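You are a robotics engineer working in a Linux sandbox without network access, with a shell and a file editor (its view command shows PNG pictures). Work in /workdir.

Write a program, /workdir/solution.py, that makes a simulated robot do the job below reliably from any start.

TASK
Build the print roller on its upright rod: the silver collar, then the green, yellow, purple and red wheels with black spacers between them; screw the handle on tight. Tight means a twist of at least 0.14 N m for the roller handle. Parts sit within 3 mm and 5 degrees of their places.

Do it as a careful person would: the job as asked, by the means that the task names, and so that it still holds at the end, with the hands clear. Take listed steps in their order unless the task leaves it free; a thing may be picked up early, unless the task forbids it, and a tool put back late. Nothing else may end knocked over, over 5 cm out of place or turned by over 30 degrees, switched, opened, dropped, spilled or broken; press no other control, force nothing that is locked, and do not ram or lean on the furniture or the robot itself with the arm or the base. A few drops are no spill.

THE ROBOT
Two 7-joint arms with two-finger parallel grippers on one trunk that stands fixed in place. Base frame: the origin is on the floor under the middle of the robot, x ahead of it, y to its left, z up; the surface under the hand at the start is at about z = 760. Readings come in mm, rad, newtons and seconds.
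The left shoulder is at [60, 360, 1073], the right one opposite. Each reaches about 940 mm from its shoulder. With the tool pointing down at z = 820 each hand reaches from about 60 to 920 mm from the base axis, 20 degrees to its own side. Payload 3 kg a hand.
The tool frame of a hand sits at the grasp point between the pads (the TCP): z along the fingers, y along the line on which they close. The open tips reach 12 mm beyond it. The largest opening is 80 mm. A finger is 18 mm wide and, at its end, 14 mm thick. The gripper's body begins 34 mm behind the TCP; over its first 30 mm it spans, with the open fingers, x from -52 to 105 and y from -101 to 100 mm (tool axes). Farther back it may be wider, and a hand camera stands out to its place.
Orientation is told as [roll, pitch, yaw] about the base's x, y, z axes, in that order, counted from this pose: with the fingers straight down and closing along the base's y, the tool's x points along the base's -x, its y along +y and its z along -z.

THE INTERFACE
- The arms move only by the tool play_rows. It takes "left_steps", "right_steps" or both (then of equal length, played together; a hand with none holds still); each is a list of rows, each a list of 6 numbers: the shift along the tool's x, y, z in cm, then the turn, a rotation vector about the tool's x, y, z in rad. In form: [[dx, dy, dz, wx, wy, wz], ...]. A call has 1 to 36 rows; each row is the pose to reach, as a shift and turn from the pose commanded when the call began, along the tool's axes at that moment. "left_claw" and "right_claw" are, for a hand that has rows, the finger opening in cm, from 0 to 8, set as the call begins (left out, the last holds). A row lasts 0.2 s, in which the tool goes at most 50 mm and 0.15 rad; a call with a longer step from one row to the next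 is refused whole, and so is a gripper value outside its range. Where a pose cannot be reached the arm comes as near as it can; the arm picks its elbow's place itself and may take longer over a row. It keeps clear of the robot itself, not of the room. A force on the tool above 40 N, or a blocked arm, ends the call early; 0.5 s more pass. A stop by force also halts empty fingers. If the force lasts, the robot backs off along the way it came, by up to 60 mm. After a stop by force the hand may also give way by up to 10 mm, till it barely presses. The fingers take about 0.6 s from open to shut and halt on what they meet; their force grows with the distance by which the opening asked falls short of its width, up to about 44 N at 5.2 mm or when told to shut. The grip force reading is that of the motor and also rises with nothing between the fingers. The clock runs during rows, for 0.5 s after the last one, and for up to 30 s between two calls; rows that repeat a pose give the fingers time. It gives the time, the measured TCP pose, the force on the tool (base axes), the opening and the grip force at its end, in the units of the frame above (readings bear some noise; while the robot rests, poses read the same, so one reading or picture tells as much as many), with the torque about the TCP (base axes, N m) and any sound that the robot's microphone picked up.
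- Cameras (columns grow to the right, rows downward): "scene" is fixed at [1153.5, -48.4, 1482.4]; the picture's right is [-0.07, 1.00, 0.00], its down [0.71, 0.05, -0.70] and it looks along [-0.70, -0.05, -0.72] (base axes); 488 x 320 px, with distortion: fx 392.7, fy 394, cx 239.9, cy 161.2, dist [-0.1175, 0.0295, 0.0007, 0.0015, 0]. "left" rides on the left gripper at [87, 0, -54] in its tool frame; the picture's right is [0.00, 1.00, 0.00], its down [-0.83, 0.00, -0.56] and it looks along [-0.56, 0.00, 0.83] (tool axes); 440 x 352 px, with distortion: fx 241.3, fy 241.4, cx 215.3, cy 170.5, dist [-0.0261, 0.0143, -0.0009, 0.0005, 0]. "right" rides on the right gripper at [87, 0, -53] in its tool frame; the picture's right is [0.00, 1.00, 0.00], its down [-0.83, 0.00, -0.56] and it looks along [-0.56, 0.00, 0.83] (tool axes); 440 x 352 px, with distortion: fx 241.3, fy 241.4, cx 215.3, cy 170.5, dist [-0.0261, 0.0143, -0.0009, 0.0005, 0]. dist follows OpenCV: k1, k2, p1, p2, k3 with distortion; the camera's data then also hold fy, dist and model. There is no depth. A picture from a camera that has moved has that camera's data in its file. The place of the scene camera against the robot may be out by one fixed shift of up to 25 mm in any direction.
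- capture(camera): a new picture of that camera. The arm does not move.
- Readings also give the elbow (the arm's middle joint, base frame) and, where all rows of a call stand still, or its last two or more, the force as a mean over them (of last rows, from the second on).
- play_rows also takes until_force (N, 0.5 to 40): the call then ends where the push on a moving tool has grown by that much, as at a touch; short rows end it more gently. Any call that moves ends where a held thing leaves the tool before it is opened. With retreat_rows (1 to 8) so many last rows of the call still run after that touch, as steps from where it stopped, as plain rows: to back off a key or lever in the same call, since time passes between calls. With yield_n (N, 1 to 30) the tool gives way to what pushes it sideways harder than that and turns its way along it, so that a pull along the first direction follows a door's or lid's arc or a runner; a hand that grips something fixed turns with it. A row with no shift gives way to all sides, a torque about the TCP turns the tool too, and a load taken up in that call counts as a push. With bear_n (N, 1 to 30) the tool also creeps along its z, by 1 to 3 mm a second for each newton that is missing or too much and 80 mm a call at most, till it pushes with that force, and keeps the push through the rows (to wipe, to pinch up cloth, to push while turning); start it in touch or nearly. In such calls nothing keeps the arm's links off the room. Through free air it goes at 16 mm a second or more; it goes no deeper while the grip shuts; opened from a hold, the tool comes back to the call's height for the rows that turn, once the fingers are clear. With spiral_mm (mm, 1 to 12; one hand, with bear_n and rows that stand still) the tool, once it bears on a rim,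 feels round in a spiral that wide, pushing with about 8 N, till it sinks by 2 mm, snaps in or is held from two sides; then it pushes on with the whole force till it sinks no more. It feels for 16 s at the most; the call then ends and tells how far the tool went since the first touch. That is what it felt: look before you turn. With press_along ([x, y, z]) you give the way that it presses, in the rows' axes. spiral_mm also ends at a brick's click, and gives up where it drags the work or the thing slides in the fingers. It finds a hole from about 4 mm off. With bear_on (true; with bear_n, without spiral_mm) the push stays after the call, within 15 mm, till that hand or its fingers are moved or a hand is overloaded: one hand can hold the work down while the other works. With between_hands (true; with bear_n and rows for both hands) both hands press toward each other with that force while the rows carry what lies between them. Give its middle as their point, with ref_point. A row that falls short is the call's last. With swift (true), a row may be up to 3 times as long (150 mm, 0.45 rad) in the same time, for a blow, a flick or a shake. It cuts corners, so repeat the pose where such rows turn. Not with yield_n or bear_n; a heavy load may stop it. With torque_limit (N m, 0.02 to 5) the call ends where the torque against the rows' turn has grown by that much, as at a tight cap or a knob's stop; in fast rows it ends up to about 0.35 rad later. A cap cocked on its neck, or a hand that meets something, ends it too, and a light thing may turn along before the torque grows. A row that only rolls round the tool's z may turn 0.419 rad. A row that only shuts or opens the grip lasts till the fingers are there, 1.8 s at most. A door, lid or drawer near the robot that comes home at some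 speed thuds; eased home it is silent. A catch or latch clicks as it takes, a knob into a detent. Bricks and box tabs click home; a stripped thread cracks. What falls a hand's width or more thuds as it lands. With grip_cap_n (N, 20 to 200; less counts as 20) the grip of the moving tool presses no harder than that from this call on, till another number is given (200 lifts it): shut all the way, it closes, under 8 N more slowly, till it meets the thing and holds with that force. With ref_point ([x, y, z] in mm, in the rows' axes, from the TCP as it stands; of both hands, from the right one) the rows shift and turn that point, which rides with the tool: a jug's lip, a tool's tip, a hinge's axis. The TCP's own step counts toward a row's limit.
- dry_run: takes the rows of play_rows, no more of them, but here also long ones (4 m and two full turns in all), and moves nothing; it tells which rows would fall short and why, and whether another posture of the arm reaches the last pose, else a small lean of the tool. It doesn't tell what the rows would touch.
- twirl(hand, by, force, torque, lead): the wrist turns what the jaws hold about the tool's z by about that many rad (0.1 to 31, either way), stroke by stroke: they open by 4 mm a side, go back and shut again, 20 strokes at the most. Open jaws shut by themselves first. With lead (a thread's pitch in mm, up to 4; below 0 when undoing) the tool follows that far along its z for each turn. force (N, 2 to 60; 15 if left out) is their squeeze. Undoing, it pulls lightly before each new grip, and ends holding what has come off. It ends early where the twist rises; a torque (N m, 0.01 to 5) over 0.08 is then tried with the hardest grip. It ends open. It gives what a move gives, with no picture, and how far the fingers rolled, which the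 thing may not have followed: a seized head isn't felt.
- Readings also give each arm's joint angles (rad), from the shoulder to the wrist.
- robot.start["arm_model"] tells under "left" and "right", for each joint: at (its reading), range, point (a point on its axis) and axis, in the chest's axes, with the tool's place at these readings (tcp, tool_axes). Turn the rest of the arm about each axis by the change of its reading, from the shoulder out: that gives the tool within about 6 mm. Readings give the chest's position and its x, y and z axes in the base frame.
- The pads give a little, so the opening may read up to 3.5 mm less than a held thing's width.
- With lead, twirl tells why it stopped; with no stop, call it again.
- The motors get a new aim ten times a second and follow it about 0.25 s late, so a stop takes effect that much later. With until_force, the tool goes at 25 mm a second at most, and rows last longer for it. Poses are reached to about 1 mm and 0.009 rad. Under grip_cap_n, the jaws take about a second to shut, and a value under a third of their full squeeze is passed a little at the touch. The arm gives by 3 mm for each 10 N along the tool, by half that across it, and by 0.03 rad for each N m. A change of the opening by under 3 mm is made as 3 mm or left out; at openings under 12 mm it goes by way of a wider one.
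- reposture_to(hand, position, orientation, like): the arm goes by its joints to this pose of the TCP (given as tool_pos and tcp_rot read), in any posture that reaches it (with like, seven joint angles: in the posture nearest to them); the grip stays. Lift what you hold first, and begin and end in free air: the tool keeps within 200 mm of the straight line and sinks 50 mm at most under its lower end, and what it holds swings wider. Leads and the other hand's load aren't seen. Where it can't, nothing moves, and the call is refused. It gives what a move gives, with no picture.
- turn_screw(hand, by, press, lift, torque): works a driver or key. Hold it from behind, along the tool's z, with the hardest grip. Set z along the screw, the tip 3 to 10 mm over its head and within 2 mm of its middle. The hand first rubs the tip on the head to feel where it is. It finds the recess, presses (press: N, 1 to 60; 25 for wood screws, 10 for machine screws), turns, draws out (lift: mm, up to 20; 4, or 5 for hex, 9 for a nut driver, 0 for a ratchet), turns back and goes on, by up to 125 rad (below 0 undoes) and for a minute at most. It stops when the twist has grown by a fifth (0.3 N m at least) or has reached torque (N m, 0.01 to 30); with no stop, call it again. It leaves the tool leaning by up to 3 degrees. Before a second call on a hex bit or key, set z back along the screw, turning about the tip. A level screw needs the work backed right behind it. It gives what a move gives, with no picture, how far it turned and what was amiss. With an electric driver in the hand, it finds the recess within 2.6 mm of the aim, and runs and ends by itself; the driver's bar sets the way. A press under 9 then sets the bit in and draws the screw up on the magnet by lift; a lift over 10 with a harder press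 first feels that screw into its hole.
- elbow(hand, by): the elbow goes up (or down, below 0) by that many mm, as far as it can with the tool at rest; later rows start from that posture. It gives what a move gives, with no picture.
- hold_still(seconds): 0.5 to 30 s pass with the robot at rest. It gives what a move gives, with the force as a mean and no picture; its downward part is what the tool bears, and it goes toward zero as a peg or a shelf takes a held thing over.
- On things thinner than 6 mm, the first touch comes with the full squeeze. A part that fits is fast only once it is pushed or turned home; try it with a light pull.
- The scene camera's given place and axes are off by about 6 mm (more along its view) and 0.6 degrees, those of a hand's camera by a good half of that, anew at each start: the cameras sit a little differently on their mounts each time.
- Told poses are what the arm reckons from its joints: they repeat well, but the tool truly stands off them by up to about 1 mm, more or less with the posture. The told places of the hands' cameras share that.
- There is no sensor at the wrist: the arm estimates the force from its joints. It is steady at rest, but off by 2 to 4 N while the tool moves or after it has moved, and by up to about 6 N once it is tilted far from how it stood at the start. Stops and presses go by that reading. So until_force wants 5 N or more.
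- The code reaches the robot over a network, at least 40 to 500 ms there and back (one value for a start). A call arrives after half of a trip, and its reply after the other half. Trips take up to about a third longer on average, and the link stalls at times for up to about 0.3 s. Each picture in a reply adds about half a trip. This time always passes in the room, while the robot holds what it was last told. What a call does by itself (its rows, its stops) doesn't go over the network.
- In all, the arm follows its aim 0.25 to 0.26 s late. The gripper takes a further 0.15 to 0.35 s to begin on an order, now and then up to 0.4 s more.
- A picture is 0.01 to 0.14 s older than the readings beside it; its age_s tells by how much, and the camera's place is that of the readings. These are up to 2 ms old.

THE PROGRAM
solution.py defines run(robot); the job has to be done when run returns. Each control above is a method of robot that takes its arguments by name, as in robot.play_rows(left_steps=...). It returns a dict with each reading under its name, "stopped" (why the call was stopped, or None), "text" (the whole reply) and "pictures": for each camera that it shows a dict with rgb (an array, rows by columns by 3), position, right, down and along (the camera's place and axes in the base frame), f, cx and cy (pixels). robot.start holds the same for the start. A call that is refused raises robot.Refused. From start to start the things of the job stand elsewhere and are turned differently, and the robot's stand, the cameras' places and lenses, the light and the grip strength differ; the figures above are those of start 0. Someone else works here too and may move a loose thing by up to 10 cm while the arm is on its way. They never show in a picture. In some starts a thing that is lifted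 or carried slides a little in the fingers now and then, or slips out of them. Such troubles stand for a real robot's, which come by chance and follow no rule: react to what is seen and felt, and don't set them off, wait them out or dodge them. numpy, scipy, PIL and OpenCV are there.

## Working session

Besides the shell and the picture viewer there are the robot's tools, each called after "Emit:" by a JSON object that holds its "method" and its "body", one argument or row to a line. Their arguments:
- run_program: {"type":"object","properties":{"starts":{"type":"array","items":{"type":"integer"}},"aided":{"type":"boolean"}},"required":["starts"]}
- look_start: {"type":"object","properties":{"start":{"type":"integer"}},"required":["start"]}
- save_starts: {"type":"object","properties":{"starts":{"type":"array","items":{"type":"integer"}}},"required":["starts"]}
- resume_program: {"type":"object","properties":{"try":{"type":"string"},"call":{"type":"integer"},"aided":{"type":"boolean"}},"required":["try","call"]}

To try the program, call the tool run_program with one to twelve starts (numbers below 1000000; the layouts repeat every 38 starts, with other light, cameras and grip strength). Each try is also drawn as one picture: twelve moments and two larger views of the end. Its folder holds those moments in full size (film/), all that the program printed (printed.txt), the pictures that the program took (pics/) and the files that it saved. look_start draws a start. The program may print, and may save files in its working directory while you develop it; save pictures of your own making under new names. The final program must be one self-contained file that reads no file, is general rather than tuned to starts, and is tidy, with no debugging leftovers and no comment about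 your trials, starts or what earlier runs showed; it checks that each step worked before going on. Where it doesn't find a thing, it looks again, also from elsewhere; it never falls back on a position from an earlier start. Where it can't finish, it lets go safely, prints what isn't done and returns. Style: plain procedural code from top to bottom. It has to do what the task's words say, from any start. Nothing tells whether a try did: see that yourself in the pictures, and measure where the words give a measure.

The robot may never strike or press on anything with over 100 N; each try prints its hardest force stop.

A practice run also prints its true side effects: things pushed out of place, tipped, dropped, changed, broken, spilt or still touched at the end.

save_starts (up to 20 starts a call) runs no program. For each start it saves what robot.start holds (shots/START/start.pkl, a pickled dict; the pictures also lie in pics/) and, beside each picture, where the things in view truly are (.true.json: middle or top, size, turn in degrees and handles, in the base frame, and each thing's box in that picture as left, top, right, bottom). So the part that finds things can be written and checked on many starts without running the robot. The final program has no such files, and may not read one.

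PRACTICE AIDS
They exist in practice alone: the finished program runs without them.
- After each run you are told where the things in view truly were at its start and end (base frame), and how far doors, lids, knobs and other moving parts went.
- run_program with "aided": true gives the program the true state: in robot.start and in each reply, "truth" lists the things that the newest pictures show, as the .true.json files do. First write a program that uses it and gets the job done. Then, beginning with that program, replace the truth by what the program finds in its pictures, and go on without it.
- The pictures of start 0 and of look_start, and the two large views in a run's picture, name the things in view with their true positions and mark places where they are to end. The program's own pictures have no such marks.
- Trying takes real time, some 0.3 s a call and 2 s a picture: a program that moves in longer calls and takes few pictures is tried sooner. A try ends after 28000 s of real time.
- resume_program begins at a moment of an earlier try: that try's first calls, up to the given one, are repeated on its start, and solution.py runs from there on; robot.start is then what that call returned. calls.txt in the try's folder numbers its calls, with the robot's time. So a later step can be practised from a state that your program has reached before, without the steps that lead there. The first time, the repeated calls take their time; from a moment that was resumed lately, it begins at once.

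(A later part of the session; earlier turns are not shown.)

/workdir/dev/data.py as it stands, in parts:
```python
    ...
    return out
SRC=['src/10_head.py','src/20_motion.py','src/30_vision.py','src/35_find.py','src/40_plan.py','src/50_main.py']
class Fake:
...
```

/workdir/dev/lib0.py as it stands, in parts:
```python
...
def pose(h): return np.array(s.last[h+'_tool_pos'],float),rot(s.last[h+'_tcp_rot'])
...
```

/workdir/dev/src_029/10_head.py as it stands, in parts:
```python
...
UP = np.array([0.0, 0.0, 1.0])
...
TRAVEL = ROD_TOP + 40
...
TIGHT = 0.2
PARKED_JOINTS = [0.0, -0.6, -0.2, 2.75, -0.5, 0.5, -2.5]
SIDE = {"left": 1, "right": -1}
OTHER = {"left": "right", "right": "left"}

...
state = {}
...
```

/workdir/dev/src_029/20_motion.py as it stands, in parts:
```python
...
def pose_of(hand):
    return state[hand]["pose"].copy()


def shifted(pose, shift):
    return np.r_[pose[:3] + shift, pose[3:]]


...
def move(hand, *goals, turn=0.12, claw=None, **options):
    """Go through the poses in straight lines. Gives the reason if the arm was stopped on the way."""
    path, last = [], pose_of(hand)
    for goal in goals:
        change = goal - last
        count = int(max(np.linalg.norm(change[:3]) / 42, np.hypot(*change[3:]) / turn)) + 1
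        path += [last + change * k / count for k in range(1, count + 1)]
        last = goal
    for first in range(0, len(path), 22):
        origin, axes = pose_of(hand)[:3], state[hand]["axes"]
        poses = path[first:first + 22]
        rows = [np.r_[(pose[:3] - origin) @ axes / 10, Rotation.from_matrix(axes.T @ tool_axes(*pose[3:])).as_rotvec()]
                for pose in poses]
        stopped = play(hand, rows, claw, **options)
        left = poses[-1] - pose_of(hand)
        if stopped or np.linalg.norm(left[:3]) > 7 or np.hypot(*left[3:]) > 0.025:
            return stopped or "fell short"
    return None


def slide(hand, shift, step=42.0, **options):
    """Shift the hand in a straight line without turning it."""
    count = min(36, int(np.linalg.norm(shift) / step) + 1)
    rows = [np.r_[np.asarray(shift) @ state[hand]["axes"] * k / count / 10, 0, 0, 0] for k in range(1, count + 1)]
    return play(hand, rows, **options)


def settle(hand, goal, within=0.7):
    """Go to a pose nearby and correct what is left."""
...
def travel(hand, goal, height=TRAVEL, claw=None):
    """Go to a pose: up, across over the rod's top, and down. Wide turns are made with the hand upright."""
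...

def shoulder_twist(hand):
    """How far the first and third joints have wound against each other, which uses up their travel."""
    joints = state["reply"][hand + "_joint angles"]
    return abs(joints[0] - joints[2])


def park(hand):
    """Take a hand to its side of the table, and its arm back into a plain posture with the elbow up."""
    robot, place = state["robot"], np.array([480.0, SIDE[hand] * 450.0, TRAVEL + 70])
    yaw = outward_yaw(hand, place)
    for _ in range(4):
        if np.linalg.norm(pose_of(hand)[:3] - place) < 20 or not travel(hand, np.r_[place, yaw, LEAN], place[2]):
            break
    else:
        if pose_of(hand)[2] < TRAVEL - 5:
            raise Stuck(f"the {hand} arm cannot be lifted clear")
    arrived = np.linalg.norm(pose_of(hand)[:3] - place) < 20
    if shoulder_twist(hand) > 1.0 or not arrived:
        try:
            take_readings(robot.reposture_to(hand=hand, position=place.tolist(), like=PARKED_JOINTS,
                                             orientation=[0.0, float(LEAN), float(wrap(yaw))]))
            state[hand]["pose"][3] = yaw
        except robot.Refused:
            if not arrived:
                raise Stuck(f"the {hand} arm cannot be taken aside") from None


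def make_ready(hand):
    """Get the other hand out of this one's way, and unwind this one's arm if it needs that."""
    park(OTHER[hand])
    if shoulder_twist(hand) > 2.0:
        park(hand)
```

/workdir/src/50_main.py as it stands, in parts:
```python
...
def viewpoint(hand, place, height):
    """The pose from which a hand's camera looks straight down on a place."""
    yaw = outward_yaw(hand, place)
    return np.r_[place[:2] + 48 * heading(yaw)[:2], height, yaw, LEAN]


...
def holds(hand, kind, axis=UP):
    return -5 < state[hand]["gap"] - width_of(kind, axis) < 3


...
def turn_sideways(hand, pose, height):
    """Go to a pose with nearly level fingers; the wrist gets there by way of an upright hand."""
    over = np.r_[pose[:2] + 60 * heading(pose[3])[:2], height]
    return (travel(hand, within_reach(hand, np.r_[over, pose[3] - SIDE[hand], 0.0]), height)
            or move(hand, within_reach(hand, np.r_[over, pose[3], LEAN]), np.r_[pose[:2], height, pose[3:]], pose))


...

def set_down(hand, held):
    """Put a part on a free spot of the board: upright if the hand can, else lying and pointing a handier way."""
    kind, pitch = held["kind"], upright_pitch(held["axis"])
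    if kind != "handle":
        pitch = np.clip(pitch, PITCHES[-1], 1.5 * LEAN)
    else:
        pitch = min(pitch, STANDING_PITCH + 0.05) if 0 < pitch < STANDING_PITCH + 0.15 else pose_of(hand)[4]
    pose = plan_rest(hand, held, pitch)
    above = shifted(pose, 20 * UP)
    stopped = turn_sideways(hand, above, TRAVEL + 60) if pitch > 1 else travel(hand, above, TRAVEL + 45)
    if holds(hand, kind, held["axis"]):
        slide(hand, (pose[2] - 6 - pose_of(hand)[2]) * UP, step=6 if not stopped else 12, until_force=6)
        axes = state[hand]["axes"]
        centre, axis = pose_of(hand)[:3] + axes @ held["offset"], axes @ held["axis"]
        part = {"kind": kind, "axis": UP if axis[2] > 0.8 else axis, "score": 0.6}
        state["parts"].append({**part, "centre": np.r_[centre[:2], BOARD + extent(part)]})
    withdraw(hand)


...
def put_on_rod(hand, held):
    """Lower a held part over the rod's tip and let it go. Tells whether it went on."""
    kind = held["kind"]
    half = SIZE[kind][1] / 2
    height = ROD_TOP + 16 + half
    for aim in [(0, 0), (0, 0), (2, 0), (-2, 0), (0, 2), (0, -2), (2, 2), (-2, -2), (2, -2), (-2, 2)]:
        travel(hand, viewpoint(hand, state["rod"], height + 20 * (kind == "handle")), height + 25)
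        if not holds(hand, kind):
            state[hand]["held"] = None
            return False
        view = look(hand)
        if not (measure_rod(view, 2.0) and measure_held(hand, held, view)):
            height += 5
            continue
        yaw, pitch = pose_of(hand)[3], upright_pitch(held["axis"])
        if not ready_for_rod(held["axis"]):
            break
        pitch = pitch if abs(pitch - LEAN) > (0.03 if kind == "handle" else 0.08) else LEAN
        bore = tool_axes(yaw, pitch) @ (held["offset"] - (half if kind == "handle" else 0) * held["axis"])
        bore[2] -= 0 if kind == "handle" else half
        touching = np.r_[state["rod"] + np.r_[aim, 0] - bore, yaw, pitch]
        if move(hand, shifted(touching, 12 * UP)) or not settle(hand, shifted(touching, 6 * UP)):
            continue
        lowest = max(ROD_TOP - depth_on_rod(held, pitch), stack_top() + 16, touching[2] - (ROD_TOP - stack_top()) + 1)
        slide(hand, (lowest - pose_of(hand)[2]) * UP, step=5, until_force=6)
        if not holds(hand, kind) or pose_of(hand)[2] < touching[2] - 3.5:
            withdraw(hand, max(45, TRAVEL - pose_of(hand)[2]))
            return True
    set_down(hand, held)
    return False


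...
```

```bash
cd /workdir && cp -r src dev/src_029b && python3 - <<'E'
import re
def sub(f,a,b):
    s=open(f).read(); assert s.count(a)==1,(f,a,s.count(a)); open(f,'w').write(s.replace(a,b))
sub('src/10_head.py','''PARKED_JOINTS = [0.0, -0.6, -0.2, 2.75, -0.5, 0.5, -2.5]
''','''PARKED_JOINTS = [0.0, -0.6, -0.2, 2.75, -0.5, 0.5, -2.5]
FELL_SHORT = "fell short"
''')
sub('src/20_motion.py','return stopped or "fell short"','return stopped or FELL_SHORT')
sub('src/20_motion.py','''def shoulder_twist(hand):
    """How far the first and third joints have wound against each other, which uses up their travel."""
    joints = state["reply"][hand + "_joint angles"]
    return abs(joints[0] - joints[2])
''','''def joints_of(hand):
    return np.array(state["reply"][hand + "_joint angles"])
''')
sub('src/20_motion.py','if shoulder_twist(hand) > 1.0 or not arrived:','if np.abs(joints_of(hand) - PARKED_JOINTS).max() > 0.75 or not arrived:')
sub('src/20_motion.py','''    """Get the other hand out of this one's way, and unwind this one's arm if it needs that."""
    park(OTHER[hand])
    if shoulder_twist(hand) > 2.0:
''','''    """Get the other hand out of the way, and unwind this arm if its first and third joints have wound far apart."""
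    park(OTHER[hand])
    if abs(joints_of(hand)[0] - joints_of(hand)[2]) > 2.0:
''')
sub('src/50_main.py','''def set_down(hand, held):''','''def go_over(hand, pose):
    return turn_sideways(hand, pose, TRAVEL + 60) if pose[4] > 1 else travel(hand, pose, TRAVEL + 45)


def set_down(hand, held):''')
sub('src/50_main.py','''    above = shifted(pose, 20 * UP)
    stopped = turn_sideways(hand, above, TRAVEL + 60) if pitch > 1 else travel(hand, above, TRAVEL + 45)
    if holds(hand, kind, held["axis"]):
        slide(hand, (pose[2] - 6 - pose_of(hand)[2]) * UP, step=6 if not stopped else 12, until_force=6)
''','''    if go_over(hand, shifted(pose, 20 * UP)) == FELL_SHORT:
        park(hand)
        go_over(hand, shifted(pose, 20 * UP))
    if holds(hand, kind, held["axis"]):
        slide(hand, (pose[2] - 6 - pose_of(hand)[2]) * UP, step=6, until_force=6)
''')
sub('src/50_main.py','''        travel(hand, viewpoint(hand, state["rod"], height + 20 * (kind == "handle")), height + 25)
        if not holds(hand, kind):
''','''        if travel(hand, viewpoint(hand, state["rod"], height + 20 * (kind == "handle")), height + 25) == FELL_SHORT:
            park(hand)
            continue
        if not holds(hand, kind):
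''')
sub('src/50_main.py','''        if move(hand, shifted(touching, 12 * UP)) or not settle(hand, shifted(touching, 6 * UP)):
            continue
''','''        if move(hand, shifted(touching, 12 * UP)) or not settle(hand, shifted(touching, 6 * UP)):
            park(hand)
            continue
''')
E
awk 'length>120{print FILENAME": "FNR}' src/*.py; grep -n shoulder_twist src/*.py dev/shim.py; dev/build.sh src/*.py dev/shim.py; cat src/30_vision.py
```

```text
# ---------------------------------------------------------------- seeing

def project(view, points):
    local = np.float32((points - view["eye"]) @ view["lens"])
    return local[..., :2] / np.maximum(local[..., 2:], 1.0)


def sample(image, pixels):
    """The image's values at pixel places; 0 outside it."""
    flat = pixels.reshape(-1, pixels.shape[-2], 2).astype(np.float32)
    return cv2.remap(image, flat, None, cv2.INTER_LINEAR).reshape(pixels.shape[:-1] + image.shape[2:])


def cover(view, points):
    """Mark what lies behind a convex body as hidden."""
    hull = cv2.convexHull(np.clip(project(view, points), -3000, 3000).astype(np.int32))
    cv2.fillConvexPoly(view["open"], hull, 0.0)


def view_of(hand, picture):
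    """A picture without lens distortion, with its colour slopes at two scales."""
    lens = np.array([[picture["f"], 0, picture["cx"]], [0, picture["fy"], picture["cy"]], [0, 0, 1]])
    rgb = np.asarray(picture["rgb"], np.float32) / 255
    maps = cv2.initUndistortRectifyMap(lens, np.array(picture["dist"]), None, lens, rgb.shape[1::-1], cv2.CV_32FC1)
    rgb = np.clip(cv2.remap(rgb, *maps, cv2.INTER_CUBIC, borderMode=cv2.BORDER_REPLICATE), 0, 1)
    level = cv2.GaussianBlur(rgb, (0, 0), 4) + 0.12
    channels = np.float32([[1, 0, 0, 2.5], [0, 1, 0, -2.5], [0, 0, 1, 0]])
    slopes = [[cv2.Scharr(cv2.GaussianBlur(rgb, (0, 0), blur), -1, *order, scale=(blur + 0.8) / 32) / level @ channels
               for order in ((1, 0), (0, 1))] for blur in (1.8, 0.7)]
    return {"rgb": rgb, "slopes": slopes, "open": np.ones(rgb.shape[:2], np.float32),
            "eye": picture["position"] + state[hand]["axes"] @ state[hand].get("mount", np.zeros(3)),
            "lens": (lens @ [picture["right"], picture["down"], picture["along"]]).T}


def edge_score(view, points, tangents, weights, fine):
    """How well the picture's edges follow each of many outlines, from 0 to 1."""
    pixels = project(view, points)
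    du, dv = np.moveaxis(project(view, points + 0.2 * tangents) - pixels, -1, 0)[..., None]
    right, down = (sample(slope, pixels) for slope in view["slopes"][fine])
    across, lengthwise = (np.sqrt(np.einsum("...c,...c", slope, slope))
                          for slope in (down * du - right * dv, right * du + down * dv))
    strength = np.maximum(across - lengthwise, 0) / (np.hypot(du, dv)[..., 0] + 1e-6)
    seen = weights * sample(view["open"], pixels)
    return (seen * strength / (strength + 0.08)).sum(-1) / np.maximum(seen.sum(-1), 0.6 * weights.sum(-1) + 1e-9)


def search(score, spread, rounds=1, doubt=0.01):
    """The small change that scores best, by rounds of a narrowing random search, and its score."""
    results = []
    for _ in range(rounds):
        best, shape = np.zeros(len(spread)), np.eye(len(spread))
        for stage in range(10):
            tries = best + RANDOM.standard_normal((120 if stage else 300, len(spread))) @ shape.T
            tries[0] = best
            values = score(tries * spread, stage > 2) - doubt * (tries ** 2).sum(1)
            order = np.argsort(-values)
            best, near = tries[order[0]], tries[order[:12]] - tries[order[0]]
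            shape = np.linalg.cholesky(0.5 * near.T @ near / 12 + 0.15 * shape @ shape.T)
        results.append((best * spread, values[order[0]]))
    return max(results, key=lambda found: found[1])


def straight_edges(corners, count=12):
    """Points and directions along lines given by their ends."""
    starts, ends = np.array(corners, float).transpose(1, 0, 2)
    points = starts + np.linspace(0.1, 0.9, count)[:, None, None] * (ends - starts)
    return points.reshape(-1, 3), np.tile(unit(ends - starts), (count, 1))


def outline(shape, centres, axes, eye):
    """The edges of a turned part in many poses: points, directions and whether the eye sees them."""
    height = ((eye - centres) * axes).sum(1, keepdims=True)
    toward = eye - centres - height * axes + 1e-6
    away = np.linalg.norm(toward, axis=1, keepdims=True)
    pieces, least_count = [], 40 * (np.hypot(away, height).mean() < 125)
    for radius, bore, low, high in shape:
        for ring in filter(None, (radius, bore)):
            turn = np.linspace(0, 2 * np.pi, max(least_count, int(9 * np.sqrt(ring))), endpoint=False)
            pieces += [(ring, turn, end, 0.0) for end in (low, high)]
        graze = np.arccos(radius / np.maximum(away, radius))
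        line = np.linspace(low, high, int((high - low) / 3) + 2)[1:-1]
        pieces += [(radius, side * graze, line, 1.0) for side in (-1, 1)]
    ring, turn, z, straight = np.concatenate([np.broadcast_arrays(*piece, away)[:4] for piece in pieces], axis=2,
                                             dtype=np.float32)
    x, y = ring * np.cos(turn), ring * np.sin(turn)
    dx, dy, dz = np.float32(away) - x, -y, np.float32(height) - z + 1e-6
    closest, seen = -(x * dx + y * dy) / (dx * dx + dy * dy + 1e-9), np.ones(x.shape, bool)
    for radius, bore, low, high in shape:
        ends = [np.clip((end - z) / dz, 0, 1) for end in (low + 0.3, high - 0.3)]
        nearest = np.clip(closest, np.minimum(*ends), np.maximum(*ends))
        least, first, last = ((x + t * dx) ** 2 + (y + t * dy) ** 2 for t in (nearest, *ends))
        seen &= (ends[0] == ends[1]) | (least > (radius - 0.1) ** 2) | (np.maximum(first, last) < (bore + 0.1) ** 2)
    frame = np.stack([toward / away, np.cross(axes, toward / away), axes], axis=1)
    tangents = np.stack([-np.sin(turn) * (1 - straight), np.cos(turn) * (1 - straight), straight], axis=2)
    return centres[:, None] + np.stack([x, y, z], axis=2) @ frame, tangents @ frame, seen


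def square_to(axis):
    """Two directions at right angles to an axis; the first is level."""
    level = unit(np.cross(axis, UP) + [1e-6, 0, 0])
    return np.array([level, np.cross(axis, level)])


def fit(views, shape, centre, axis, shift, rise=0.0, tilt=(0.0, 0.0), colour=None, rounds=1):
    """The pose near the given one in which a turned part best fits the pictures: centre, axis and score."""
    sight = unit(views[0]["eye"] - centre)
    ways = np.vstack([np.eye(3)[:2], sight / max(sight[2], 0.4)])

    def poses(changes):
        return centre + changes[:, :3] @ ways, unit(axis + changes[:, 3:] @ square_to(axis))

    def score(changes, fine):
        centres, axes = poses(changes)
        total = 0.0
        for view in views:
            points, tangents, seen = outline(shape, centres, axes, view["eye"])
            total += edge_score(view, points, tangents, seen, fine)
            if colour:
                inside = project(view, 0.92 * points + 0.08 * centres[:, None])
                total -= 0.5 * (sample(view["open"], inside) * (1 - sample(view["masks"][colour], inside))).mean(1)
        return total / len(views)

    change, value = search(score, np.r_[shift, shift, rise, tilt], rounds)
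    centres, axes = poses(change[None])
    return centres[0], axes[0], value


def calibrate(hand, picture):
    """Find how the camera sits on its mount from the edges of the finger pads."""
    view = view_of(hand, picture)
    corners = PAD_CORNERS + [0, state[hand]["gap"] / 2, 0]
    sides = corners[[[0, 1], [0, 2], [2, 3], [3, 4]]]
    points, tangents = (v @ state[hand]["axes"].T for v in straight_edges(np.vstack([sides, sides * [1, -1, 1]])))

    def score(changes, fine):
        moved = pose_of(hand)[:3] + points - (changes @ state[hand]["axes"].T)[:, None]
        return edge_score(view, moved, tangents, np.ones(moved.shape[:2]), fine)

    change, value = search(score, np.full(3, 4.0), 4, 0.004)
    if value > 0.65:
        state[hand]["mount"] = change
    return value
```

```bash
cd /workdir && cat src/35_find.py
```

```text
def colour_masks(rgb):
    hue, saturation, value = cv2.split(cv2.cvtColor(cv2.GaussianBlur(rgb, (0, 0), 0.7), cv2.COLOR_RGB2HSV))

    def tinted(middle, width, least, most=1.0):
        return (np.abs((hue - middle + 180) % 360 - 180) < width) & (saturation > least) & (saturation <= most)

    masks = {"green": tinted(140, 25, 0.45), "yellow": tinted(46, 15, 0.7), "purple": tinted(262, 28, 0.4),
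             "red": tinted(0, 14, 0.55), "mat": tinted(196, 24, 0.55), "wood": tinted(32, 18, 0.24, 0.76),
             "collar": (saturation < 0.25) & (value > 0.16),
             "paper": (saturation < 0.25) & (value > 0.55 * np.median(value)),
             "spacer": (value < 0.45) & (saturation * value < 0.09) & (value < 0.7 * np.median(value))}
    return {kind: mask.astype(np.float32) for kind, mask in masks.items()}


def look(hand):
    """Take a picture with a hand's camera; what its fingers hide is marked."""
    picture = state["robot"].capture(camera=hand)["pictures"][hand]
    if "mount" not in state[hand] and state[hand]["gap"] > 75:
        calibrate(hand, picture)
    view = view_of(hand, picture)
    view["masks"] = colour_masks(view["rgb"])
    for finger in np.split(finger_points(state[hand]["gap"], state[hand]["gap"]), 2):
        cover(view, pose_of(hand)[:3] + finger @ state[hand]["axes"].T)
    if state.get("board"):
        mark_handle_wood(view)
    return view


def mark_handle_wood(view):
    """The handle's wood is a little redder than the board's."""
    rgb, wood = cv2.GaussianBlur(view["rgb"], (0, 0), 1.2) + 0.01, view["masks"]["wood"]
    redness, points = np.log(rgb[..., 0] / rgb[..., 1]), grid(state["board"][0], BOARD_HALF, 4)
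    on_board = from_above(view, redness, points, BOARD)[from_above(view, wood * view["open"], points, BOARD) > 0.9]
    plain = np.median(on_board) if len(on_board) > 300 else 0.1
    for name, least in (("redder", 0.0), ("handle", 0.6)):
        view["masks"][name] = np.float32(wood * np.clip((redness - plain) / 0.06, least, 1))


def roller_shape(built):
    """The holder, the rod and what is on it, with heights counted from the rod's top."""
    sections = [(HOLDER_RADIUS, BOARD, HOLDER_TOP), (13, HOLDER_TOP, FLANGE_TOP - 5), (17, FLANGE_TOP - 5, FLANGE_TOP)]
    for kind in built:
        sections.append((SHAPE[kind][0][0], sections[-1][2], sections[-1][2] + SIZE[kind][1]))
    sections.append((4, sections[-1][2], max(ROD_TOP, sections[-1][2] + 1)))
    return [(radius, 0, low - ROD_TOP, high - ROD_TOP) for radius, low, high in sections]


def without_roller(view):
    view = {**view, "open": view["open"].copy()}
    for radius, _, low, high in roller_shape(state["built"]):
        ring = state["rod"] + circle(radius + 1.5)
        cover(view, np.vstack([ring + low * UP, ring + high * UP]))
    return view


def grid(centre, half, cell=CELL):
    """Level points in rows along x and columns along y."""
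    return np.moveaxis(np.mgrid[-half[0]:half[0]:cell, -half[1]:half[1]:cell], 0, -1) + centre[:2]


def from_above(view, image, points, height):
    return sample(image, project(view, np.dstack([points, np.full(points.shape[:2], height)])))


def bare_mat(views, points, height):
    """Where any picture shows the mat, and where any shows the place at all."""
    seen = np.array([from_above(view, view["open"], points, height) > 0.99 for view in views])
    mat = np.array([from_above(view, view["masks"]["mat"], points, height) > 0.5 for view in views])
    return (seen & mat).any(0), seen.any(0)


def table_top(mat):
    """The outline of the mat, filled."""
    mat = cv2.morphologyEx(mat.astype(np.uint8), cv2.MORPH_OPEN, np.ones((4, 4)))
    return cv2.fillConvexPoly(np.zeros_like(mat), cv2.convexHull(cv2.findNonZero(mat)), 1) if mat.any() else mat


def find_board(views):
    """The middle of the work board and its turn, or None."""
    points = grid(np.array([650.0, 0.0]), (450, 600), 3)
    mat, seen = bare_mat(views, points, BOARD)
    solid = cv2.morphologyEx(table_top(mat) * (seen & ~mat), cv2.MORPH_OPEN,
                             cv2.getStructuringElement(cv2.MORPH_ELLIPSE, (27, 27)))
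    for contour in cv2.findContours(solid, cv2.RETR_EXTERNAL, cv2.CHAIN_APPROX_SIMPLE)[0]:
        middle, size, turn = cv2.minAreaRect(points[contour[:, 0, 1], contour[:, 0, 0]].astype(np.float32))
        if np.abs(np.sort(size) - 2 * BOARD_HALF).max() < 40:
            return fit_board(views, np.array(middle), wrap(2 * np.radians(turn + 90 * (size[0] > size[1]))) / 2, 8.0)
    return None


def fit_board(views, middle, turn, shift):
    corners = np.array([[1, 1, 0], [1, -1, 0], [-1, -1, 0], [-1, 1, 0]]) * np.r_[BOARD_HALF, 0]
    points, tangents = straight_edges(corners[[[0, 1], [1, 2], [2, 3], [3, 0]]], 40)

    def score(changes, fine):
        turned = Rotation.from_rotvec((turn + changes[:, 2:]) * UP).as_matrix().transpose(0, 2, 1)
        moved = points @ turned + np.c_[middle + changes[:, :2], np.full(len(changes), BOARD)][:, None]
        return sum(edge_score(view, moved, tangents @ turned, np.ones(moved.shape[:2]), fine) for view in views)

    change, _ = search(score, np.array([shift, shift, shift / 400]))
    return middle + change[:2], turn + change[2]


def find_rod(views):
    """The rod's top, from the outline of the holder and the rod near one of the board's long edges."""
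    middle, turn = state["board"]
    fits = [fit(views, roller_shape([]), np.r_[middle, ROD_TOP] + side * ROD_OFFSET * heading(turn), UP, 4.0, rounds=2)
            for side in (1, -1)]
    top, _, score = max(fits, key=lambda found: found[2])
    return top if score > 0.3 else None


def measure_rod(view, shift):
    """Place the rod by its tip in a picture from above it. Tells whether the tip was seen."""
    tip, _, score = fit([view], ROD_TIP, state["rod"], UP, shift, colour="collar", rounds=3)
    if score > 0.4:
        state["rod"] = tip
    return score > 0.4


def beyond_board(points):
    """How far points lie outside the board's edges, along its short and its long side, and these two directions."""
    middle, turn = state["board"]
    ways = np.array([heading(turn), heading(turn + np.pi / 2)])
    local = (points[..., :2] - middle) @ ways[:, :2].T
    return np.abs(local) - BOARD_HALF, np.sign(local)[..., None] * ways


def at_rest(kind, place):
    """Centre and axis of a disc at a place: flat on the board, flat on the table or leaning on the board's edge."""
    radius, _, _, half = SHAPE[kind][0]
    outside, ways = beyond_board(place)
    tilts = np.linspace(np.arcsin((BOARD - TABLE) / (1.0 * radius)), np.arcsin((BOARD - TABLE) / (2 * radius)), 20)
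    offsets = ((BOARD - TABLE) / np.sin(tilts) - radius) * np.cos(tilts) + half * np.sin(tilts)
    if not 0 < outside.max() < offsets[-1]:
        return np.r_[place[:2], (BOARD if outside.max() <= 0 else TABLE) + half], UP
    tilt = np.interp(outside.max(), offsets, tilts)
    return (np.r_[place[:2], TABLE + radius * np.sin(tilt) + half * np.cos(tilt)],
            UP * np.cos(tilt) + ways[outside.argmax()] * np.sin(tilt))


def judged(view, kind, centre, axis, edges):
    """A fitted part, scored by its edges and by how much of it has its colour."""
    core = [(0.7 * radius, 0, 0.85 * low, 0.85 * high) for radius, _, low, high in SHAPE[kind]]
    pixels = project(view, outline(core, centre[None], axis[None], view["eye"])[0])
    seen = sample(view["open"], pixels)
    colour = (sample(view["masks"][kind], pixels) * seen).sum() / max(seen.sum(), 1)
    return {"kind": kind, "centre": centre, "axis": axis, "score": edges * min(1.0, colour / 0.85) ** 2,
            "seen": seen.mean(), "range": np.linalg.norm(view["eye"] - centre)}


def raised(view, point, height):
    """The point on the same line of sight that lies so high over the board or the table."""
    height += BOARD if beyond_board(point)[0].max() < 0 else TABLE
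    return point + (view["eye"] - point) * (height - point[2]) / (view["eye"][2] - point[2])


def fit_on_rim(view, kind, centre):
    """Fit a disc that stands on its rim."""
    centre = raised(view, centre, SHAPE[kind][0][0])
    fits = [fit([view], SHAPE[kind], centre, heading(yaw), 3.0, 0.0, (0.35, 0.0)) for yaw in np.arange(4) * np.pi / 4]
    return judged(view, kind, *max(fits, key=lambda found: found[2]))


def fit_handle(view, centre, axis):
    """Fit the handle near a place: standing, or lying either way along a direction."""
    shape, height = SHAPE["handle"], np.interp(beyond_board(centre)[0].max(), [0, 25], [BOARD + 14, TABLE + 15])
    fits = [fit([view], shape, raised(view, centre, SIZE["handle"][1] / 2), UP, 6.0, colour="handle", rounds=3)]
    if axis[2] < 0.9:
        fits += [fit([view], shape, np.r_[centre[:2], height], unit(way * axis * [1, 1, 0] - 0.06 * UP), 4.0, 2.0,
                     (0.08, 0.04), "handle", rounds=2) for way in (1, -1)]
    return max((judged(view, "handle", *found) for found in fits), key=lambda part: part["score"])


def fit_disc(view, kind, centre):
    """Fit a disc near a place: flat, leaning on the board's edge or standing on its rim."""
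    centre = fit([view], SHAPE[kind], *at_rest(kind, centre), 3.0)[0]
    outside, ways = beyond_board(centre)
    poses = [at_rest(kind, centre + by * ways[outside.argmax()]) for by in (-3, 0, 3)]
    fits = [fit([view], SHAPE[kind], np.r_[centre[:2], height], np.array(axis), 1.5, 0.7, [0.06 * (axis[2] < 1)] * 2)
            for height, *axis in {(place[2], *axis) for place, axis in poses}]
    part = judged(view, kind, *max(fits, key=lambda found: found[2]))
    if part["score"] < 0.55:
        standing = fit_on_rim(view, kind, part["centre"])
        if standing["score"] > max(0.52, part["score"] + 0.1):
            return standing
    return part


def peaks(response, least, apart, most=5):
    response = response.copy()
    for _ in range(most):
        place = np.unravel_index(response.argmax(), response.shape)
        if response[place] < least:
            return
        yield place
        cv2.circle(response, (int(place[1]), int(place[0])), int(apart / CELL), 0.0, -1)


def mean_over(image, kernel):
    return cv2.filter2D(image, -1, kernel.astype(np.float32) / kernel.sum())


def area_seen(view):
    """The part of the work area that a picture shows, and where in it the table is."""
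    shown = from_above(view, view["open"], state["area"], BOARD) > 0
    left, top, width, height = cv2.boundingRect(shown * state["on_table"])
    window = np.s_[top:top + height + 1, left:left + width + 1]
    return state["area"][window], state["on_table"][window]


def offsets_within(distance):
    return grid(np.zeros(2), [CELL * (distance // CELL + 0.5)] * 2) + CELL / 2


def disc(radius):
    return np.uint8(np.linalg.norm(offsets_within(radius), axis=2) <= radius)


def on_area(image, points):
    """The values at level points of a map of the work area."""
    return sample(image, (points - state["area"][0, 0])[..., ::-1] / CELL)


def disc_guesses(view, kind, points, on_table):
    radius, length = SHAPE[kind][0][0], SIZE[kind][1]
    distance = np.linalg.norm(offsets_within(radius + 10), axis=2)
    mask = from_above(view, view["masks"][kind] * view["open"], points, BOARD + length / 2)
    inside = mean_over(mask, (distance > 5) & (distance < radius - 2))
    around = mean_over(mask, (distance > radius + 4) & (distance < radius + 10))
    response = (inside - 0.6 * around) * (inside > 0.55) * on_table
    return [(np.r_[points[place], BOARD], UP) for place in peaks(response, 0.42, radius)]


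def handle_guesses(view, points, on_table):
    """Places and directions of bars of redder wood."""
    mask = from_above(view, view["masks"]["redder"] * view["open"], points, BOARD + 12)
    angles, responses = np.linspace(0, np.pi, 18, endpoint=False), []
    for angle in angles:
        u, v = (offsets_within(52) @ heading(angle + turn)[:2] for turn in (0, np.pi / 2))
        halves = [mean_over(mask, (np.abs(u - side) < 17) & (np.abs(v) < 10)) for side in (-17, 17)]
        sides = mean_over(mask, (np.abs(u) < 30) & (np.abs(np.abs(v) - 19) < 4))
        ends = mean_over(mask, (np.abs(np.abs(u) - 45) < 6) & (np.abs(v) < 10))
        responses.append(np.minimum(*halves) - 0.6 * sides - 0.4 * ends)
    responses = np.array(responses) * on_table
    return [(np.r_[points[place], BOARD + 12], heading(angles[responses[:, place[0], place[1]].argmax()]))
            for place in peaks(responses.max(0), 0.3, 45, 3)]


def spine(part):
    """Points along a part's axis that its radius sweeps."""
    return part["centre"] + np.outer(np.linspace(-28, 28, 9) if part["kind"] == "handle" else 0, part["axis"])


def distance_to(part, points):
    """How far points lie from a part's side, seen from above."""
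    return np.linalg.norm(points[:, None, :2] - spine(part)[:, :2], axis=2).min(1) - SIZE[part["kind"]][0]


def clearly_seen(part):
    return part["score"] > (0.28 if part["kind"] == "handle" else 0.52)


def note_parts(view):
    """Bring the list of loose parts up to date with a picture."""
    view = without_roller(view)
    area, wanted = area_seen(view), ORDER[len(state["built"]):]
    guesses = [(kind, *guess) for kind in SIZE if kind in wanted
               for guess in (handle_guesses(view, *area) if kind == "handle" else disc_guesses(view, kind, *area))]
    for part in state["parts"]:
        now = judged(view, part["kind"], part["centre"], part["axis"], 1.0)
        if now["seen"] > 0.6:
            part["score"] *= 0.85 if now["score"] > 0.4 and now["range"] > 220 else 0.2
            if part["kind"] == "handle" or now["range"] < 220:
                guesses.append((part["kind"], part["centre"], part["axis"]))
    found = [fit_handle(view, centre, axis) if kind == "handle" else fit_disc(view, kind, centre)
             for kind, centre, axis in guesses]
    found = [part for part in found if part["seen"] > 0.5]
    parts = []
    for part in sorted(state["parts"] + found, key=lambda part: -part["score"]):
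        missing = wanted.count(part["kind"]) > [other["kind"] for other in parts].count(part["kind"])
        apart = all(distance_to(other, spine(part)).min() > 0.5 * SIZE[part["kind"]][0] for other in parts)
        if apart and part["score"] > (0.2 if missing else 0.58):
            parts.append(part)
            if clearly_seen(part):
                near = distance_to(part, state["area"].reshape(-1, 2)) < 18
                state["clutter"][near.reshape(state["on_table"].shape)] = 0
    state["parts"] = parts


def standing_things(view, off_board):
    """Where on the table a picture shows something other than the mat or a plain sheet of paper."""
    seen, mat, white = (from_above(view, mask, state["area"], TABLE)
                        for mask in (view["open"], view["masks"]["mat"], view["masks"]["paper"]))
    covered = np.uint8(off_board & (seen > 0.99) & (mat < 0.5))
    solid = cv2.morphologyEx(covered * (white < 0.5), cv2.MORPH_OPEN, disc(6))
    sheet = cv2.morphologyEx(covered * (1 - cv2.dilate(solid, disc(24))), cv2.MORPH_OPEN, np.ones((15, 15)))
    things = cv2.morphologyEx(covered * (1 - cv2.dilate(sheet, disc(3))), cv2.MORPH_OPEN, np.ones((2, 2)))
    return np.dstack([seen > 0.99, cv2.dilate(things, disc(3))]).astype(np.float32)


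def note_table(views):
    """Note where the table is around the board, and how high the other things on it may stand."""
    points = state["area"] = grid(state["board"][0] + [50, 0], (240, 540))
    table = table_top(bare_mat(views, points, TABLE)[0])
    state["on_table"] = cv2.dilate(table, disc(10))
    off_board = (cv2.erode(table, disc(10)) > 0) & (beyond_board(points)[0].max(2) > 15)
    shown = [(view["eye"], standing_things(without_roller(view), off_board)) for view in views]
    state["clutter"] = np.zeros((*table.shape, len(CLUTTER_TOPS)), np.float32)
    for height in np.arange(TABLE + 5, CLUTTER_TOPS[-1], 5):
        seen, filled = sum(on_area(image, eye[:2] + (points - eye[:2]) * (eye[2] - TABLE) / (eye[2] - height))
                           for eye, image in shown).transpose(2, 0, 1)
        state["clutter"][off_board & (seen > 0.5) & (filled > seen - 0.5), np.sum(CLUTTER_TOPS <= height)] = 1


def well_on_table(point):
    """Whether there is table all round a point."""
    return on_area(state["on_table"], (point + circle(60))[None, :, :2]).all()
```

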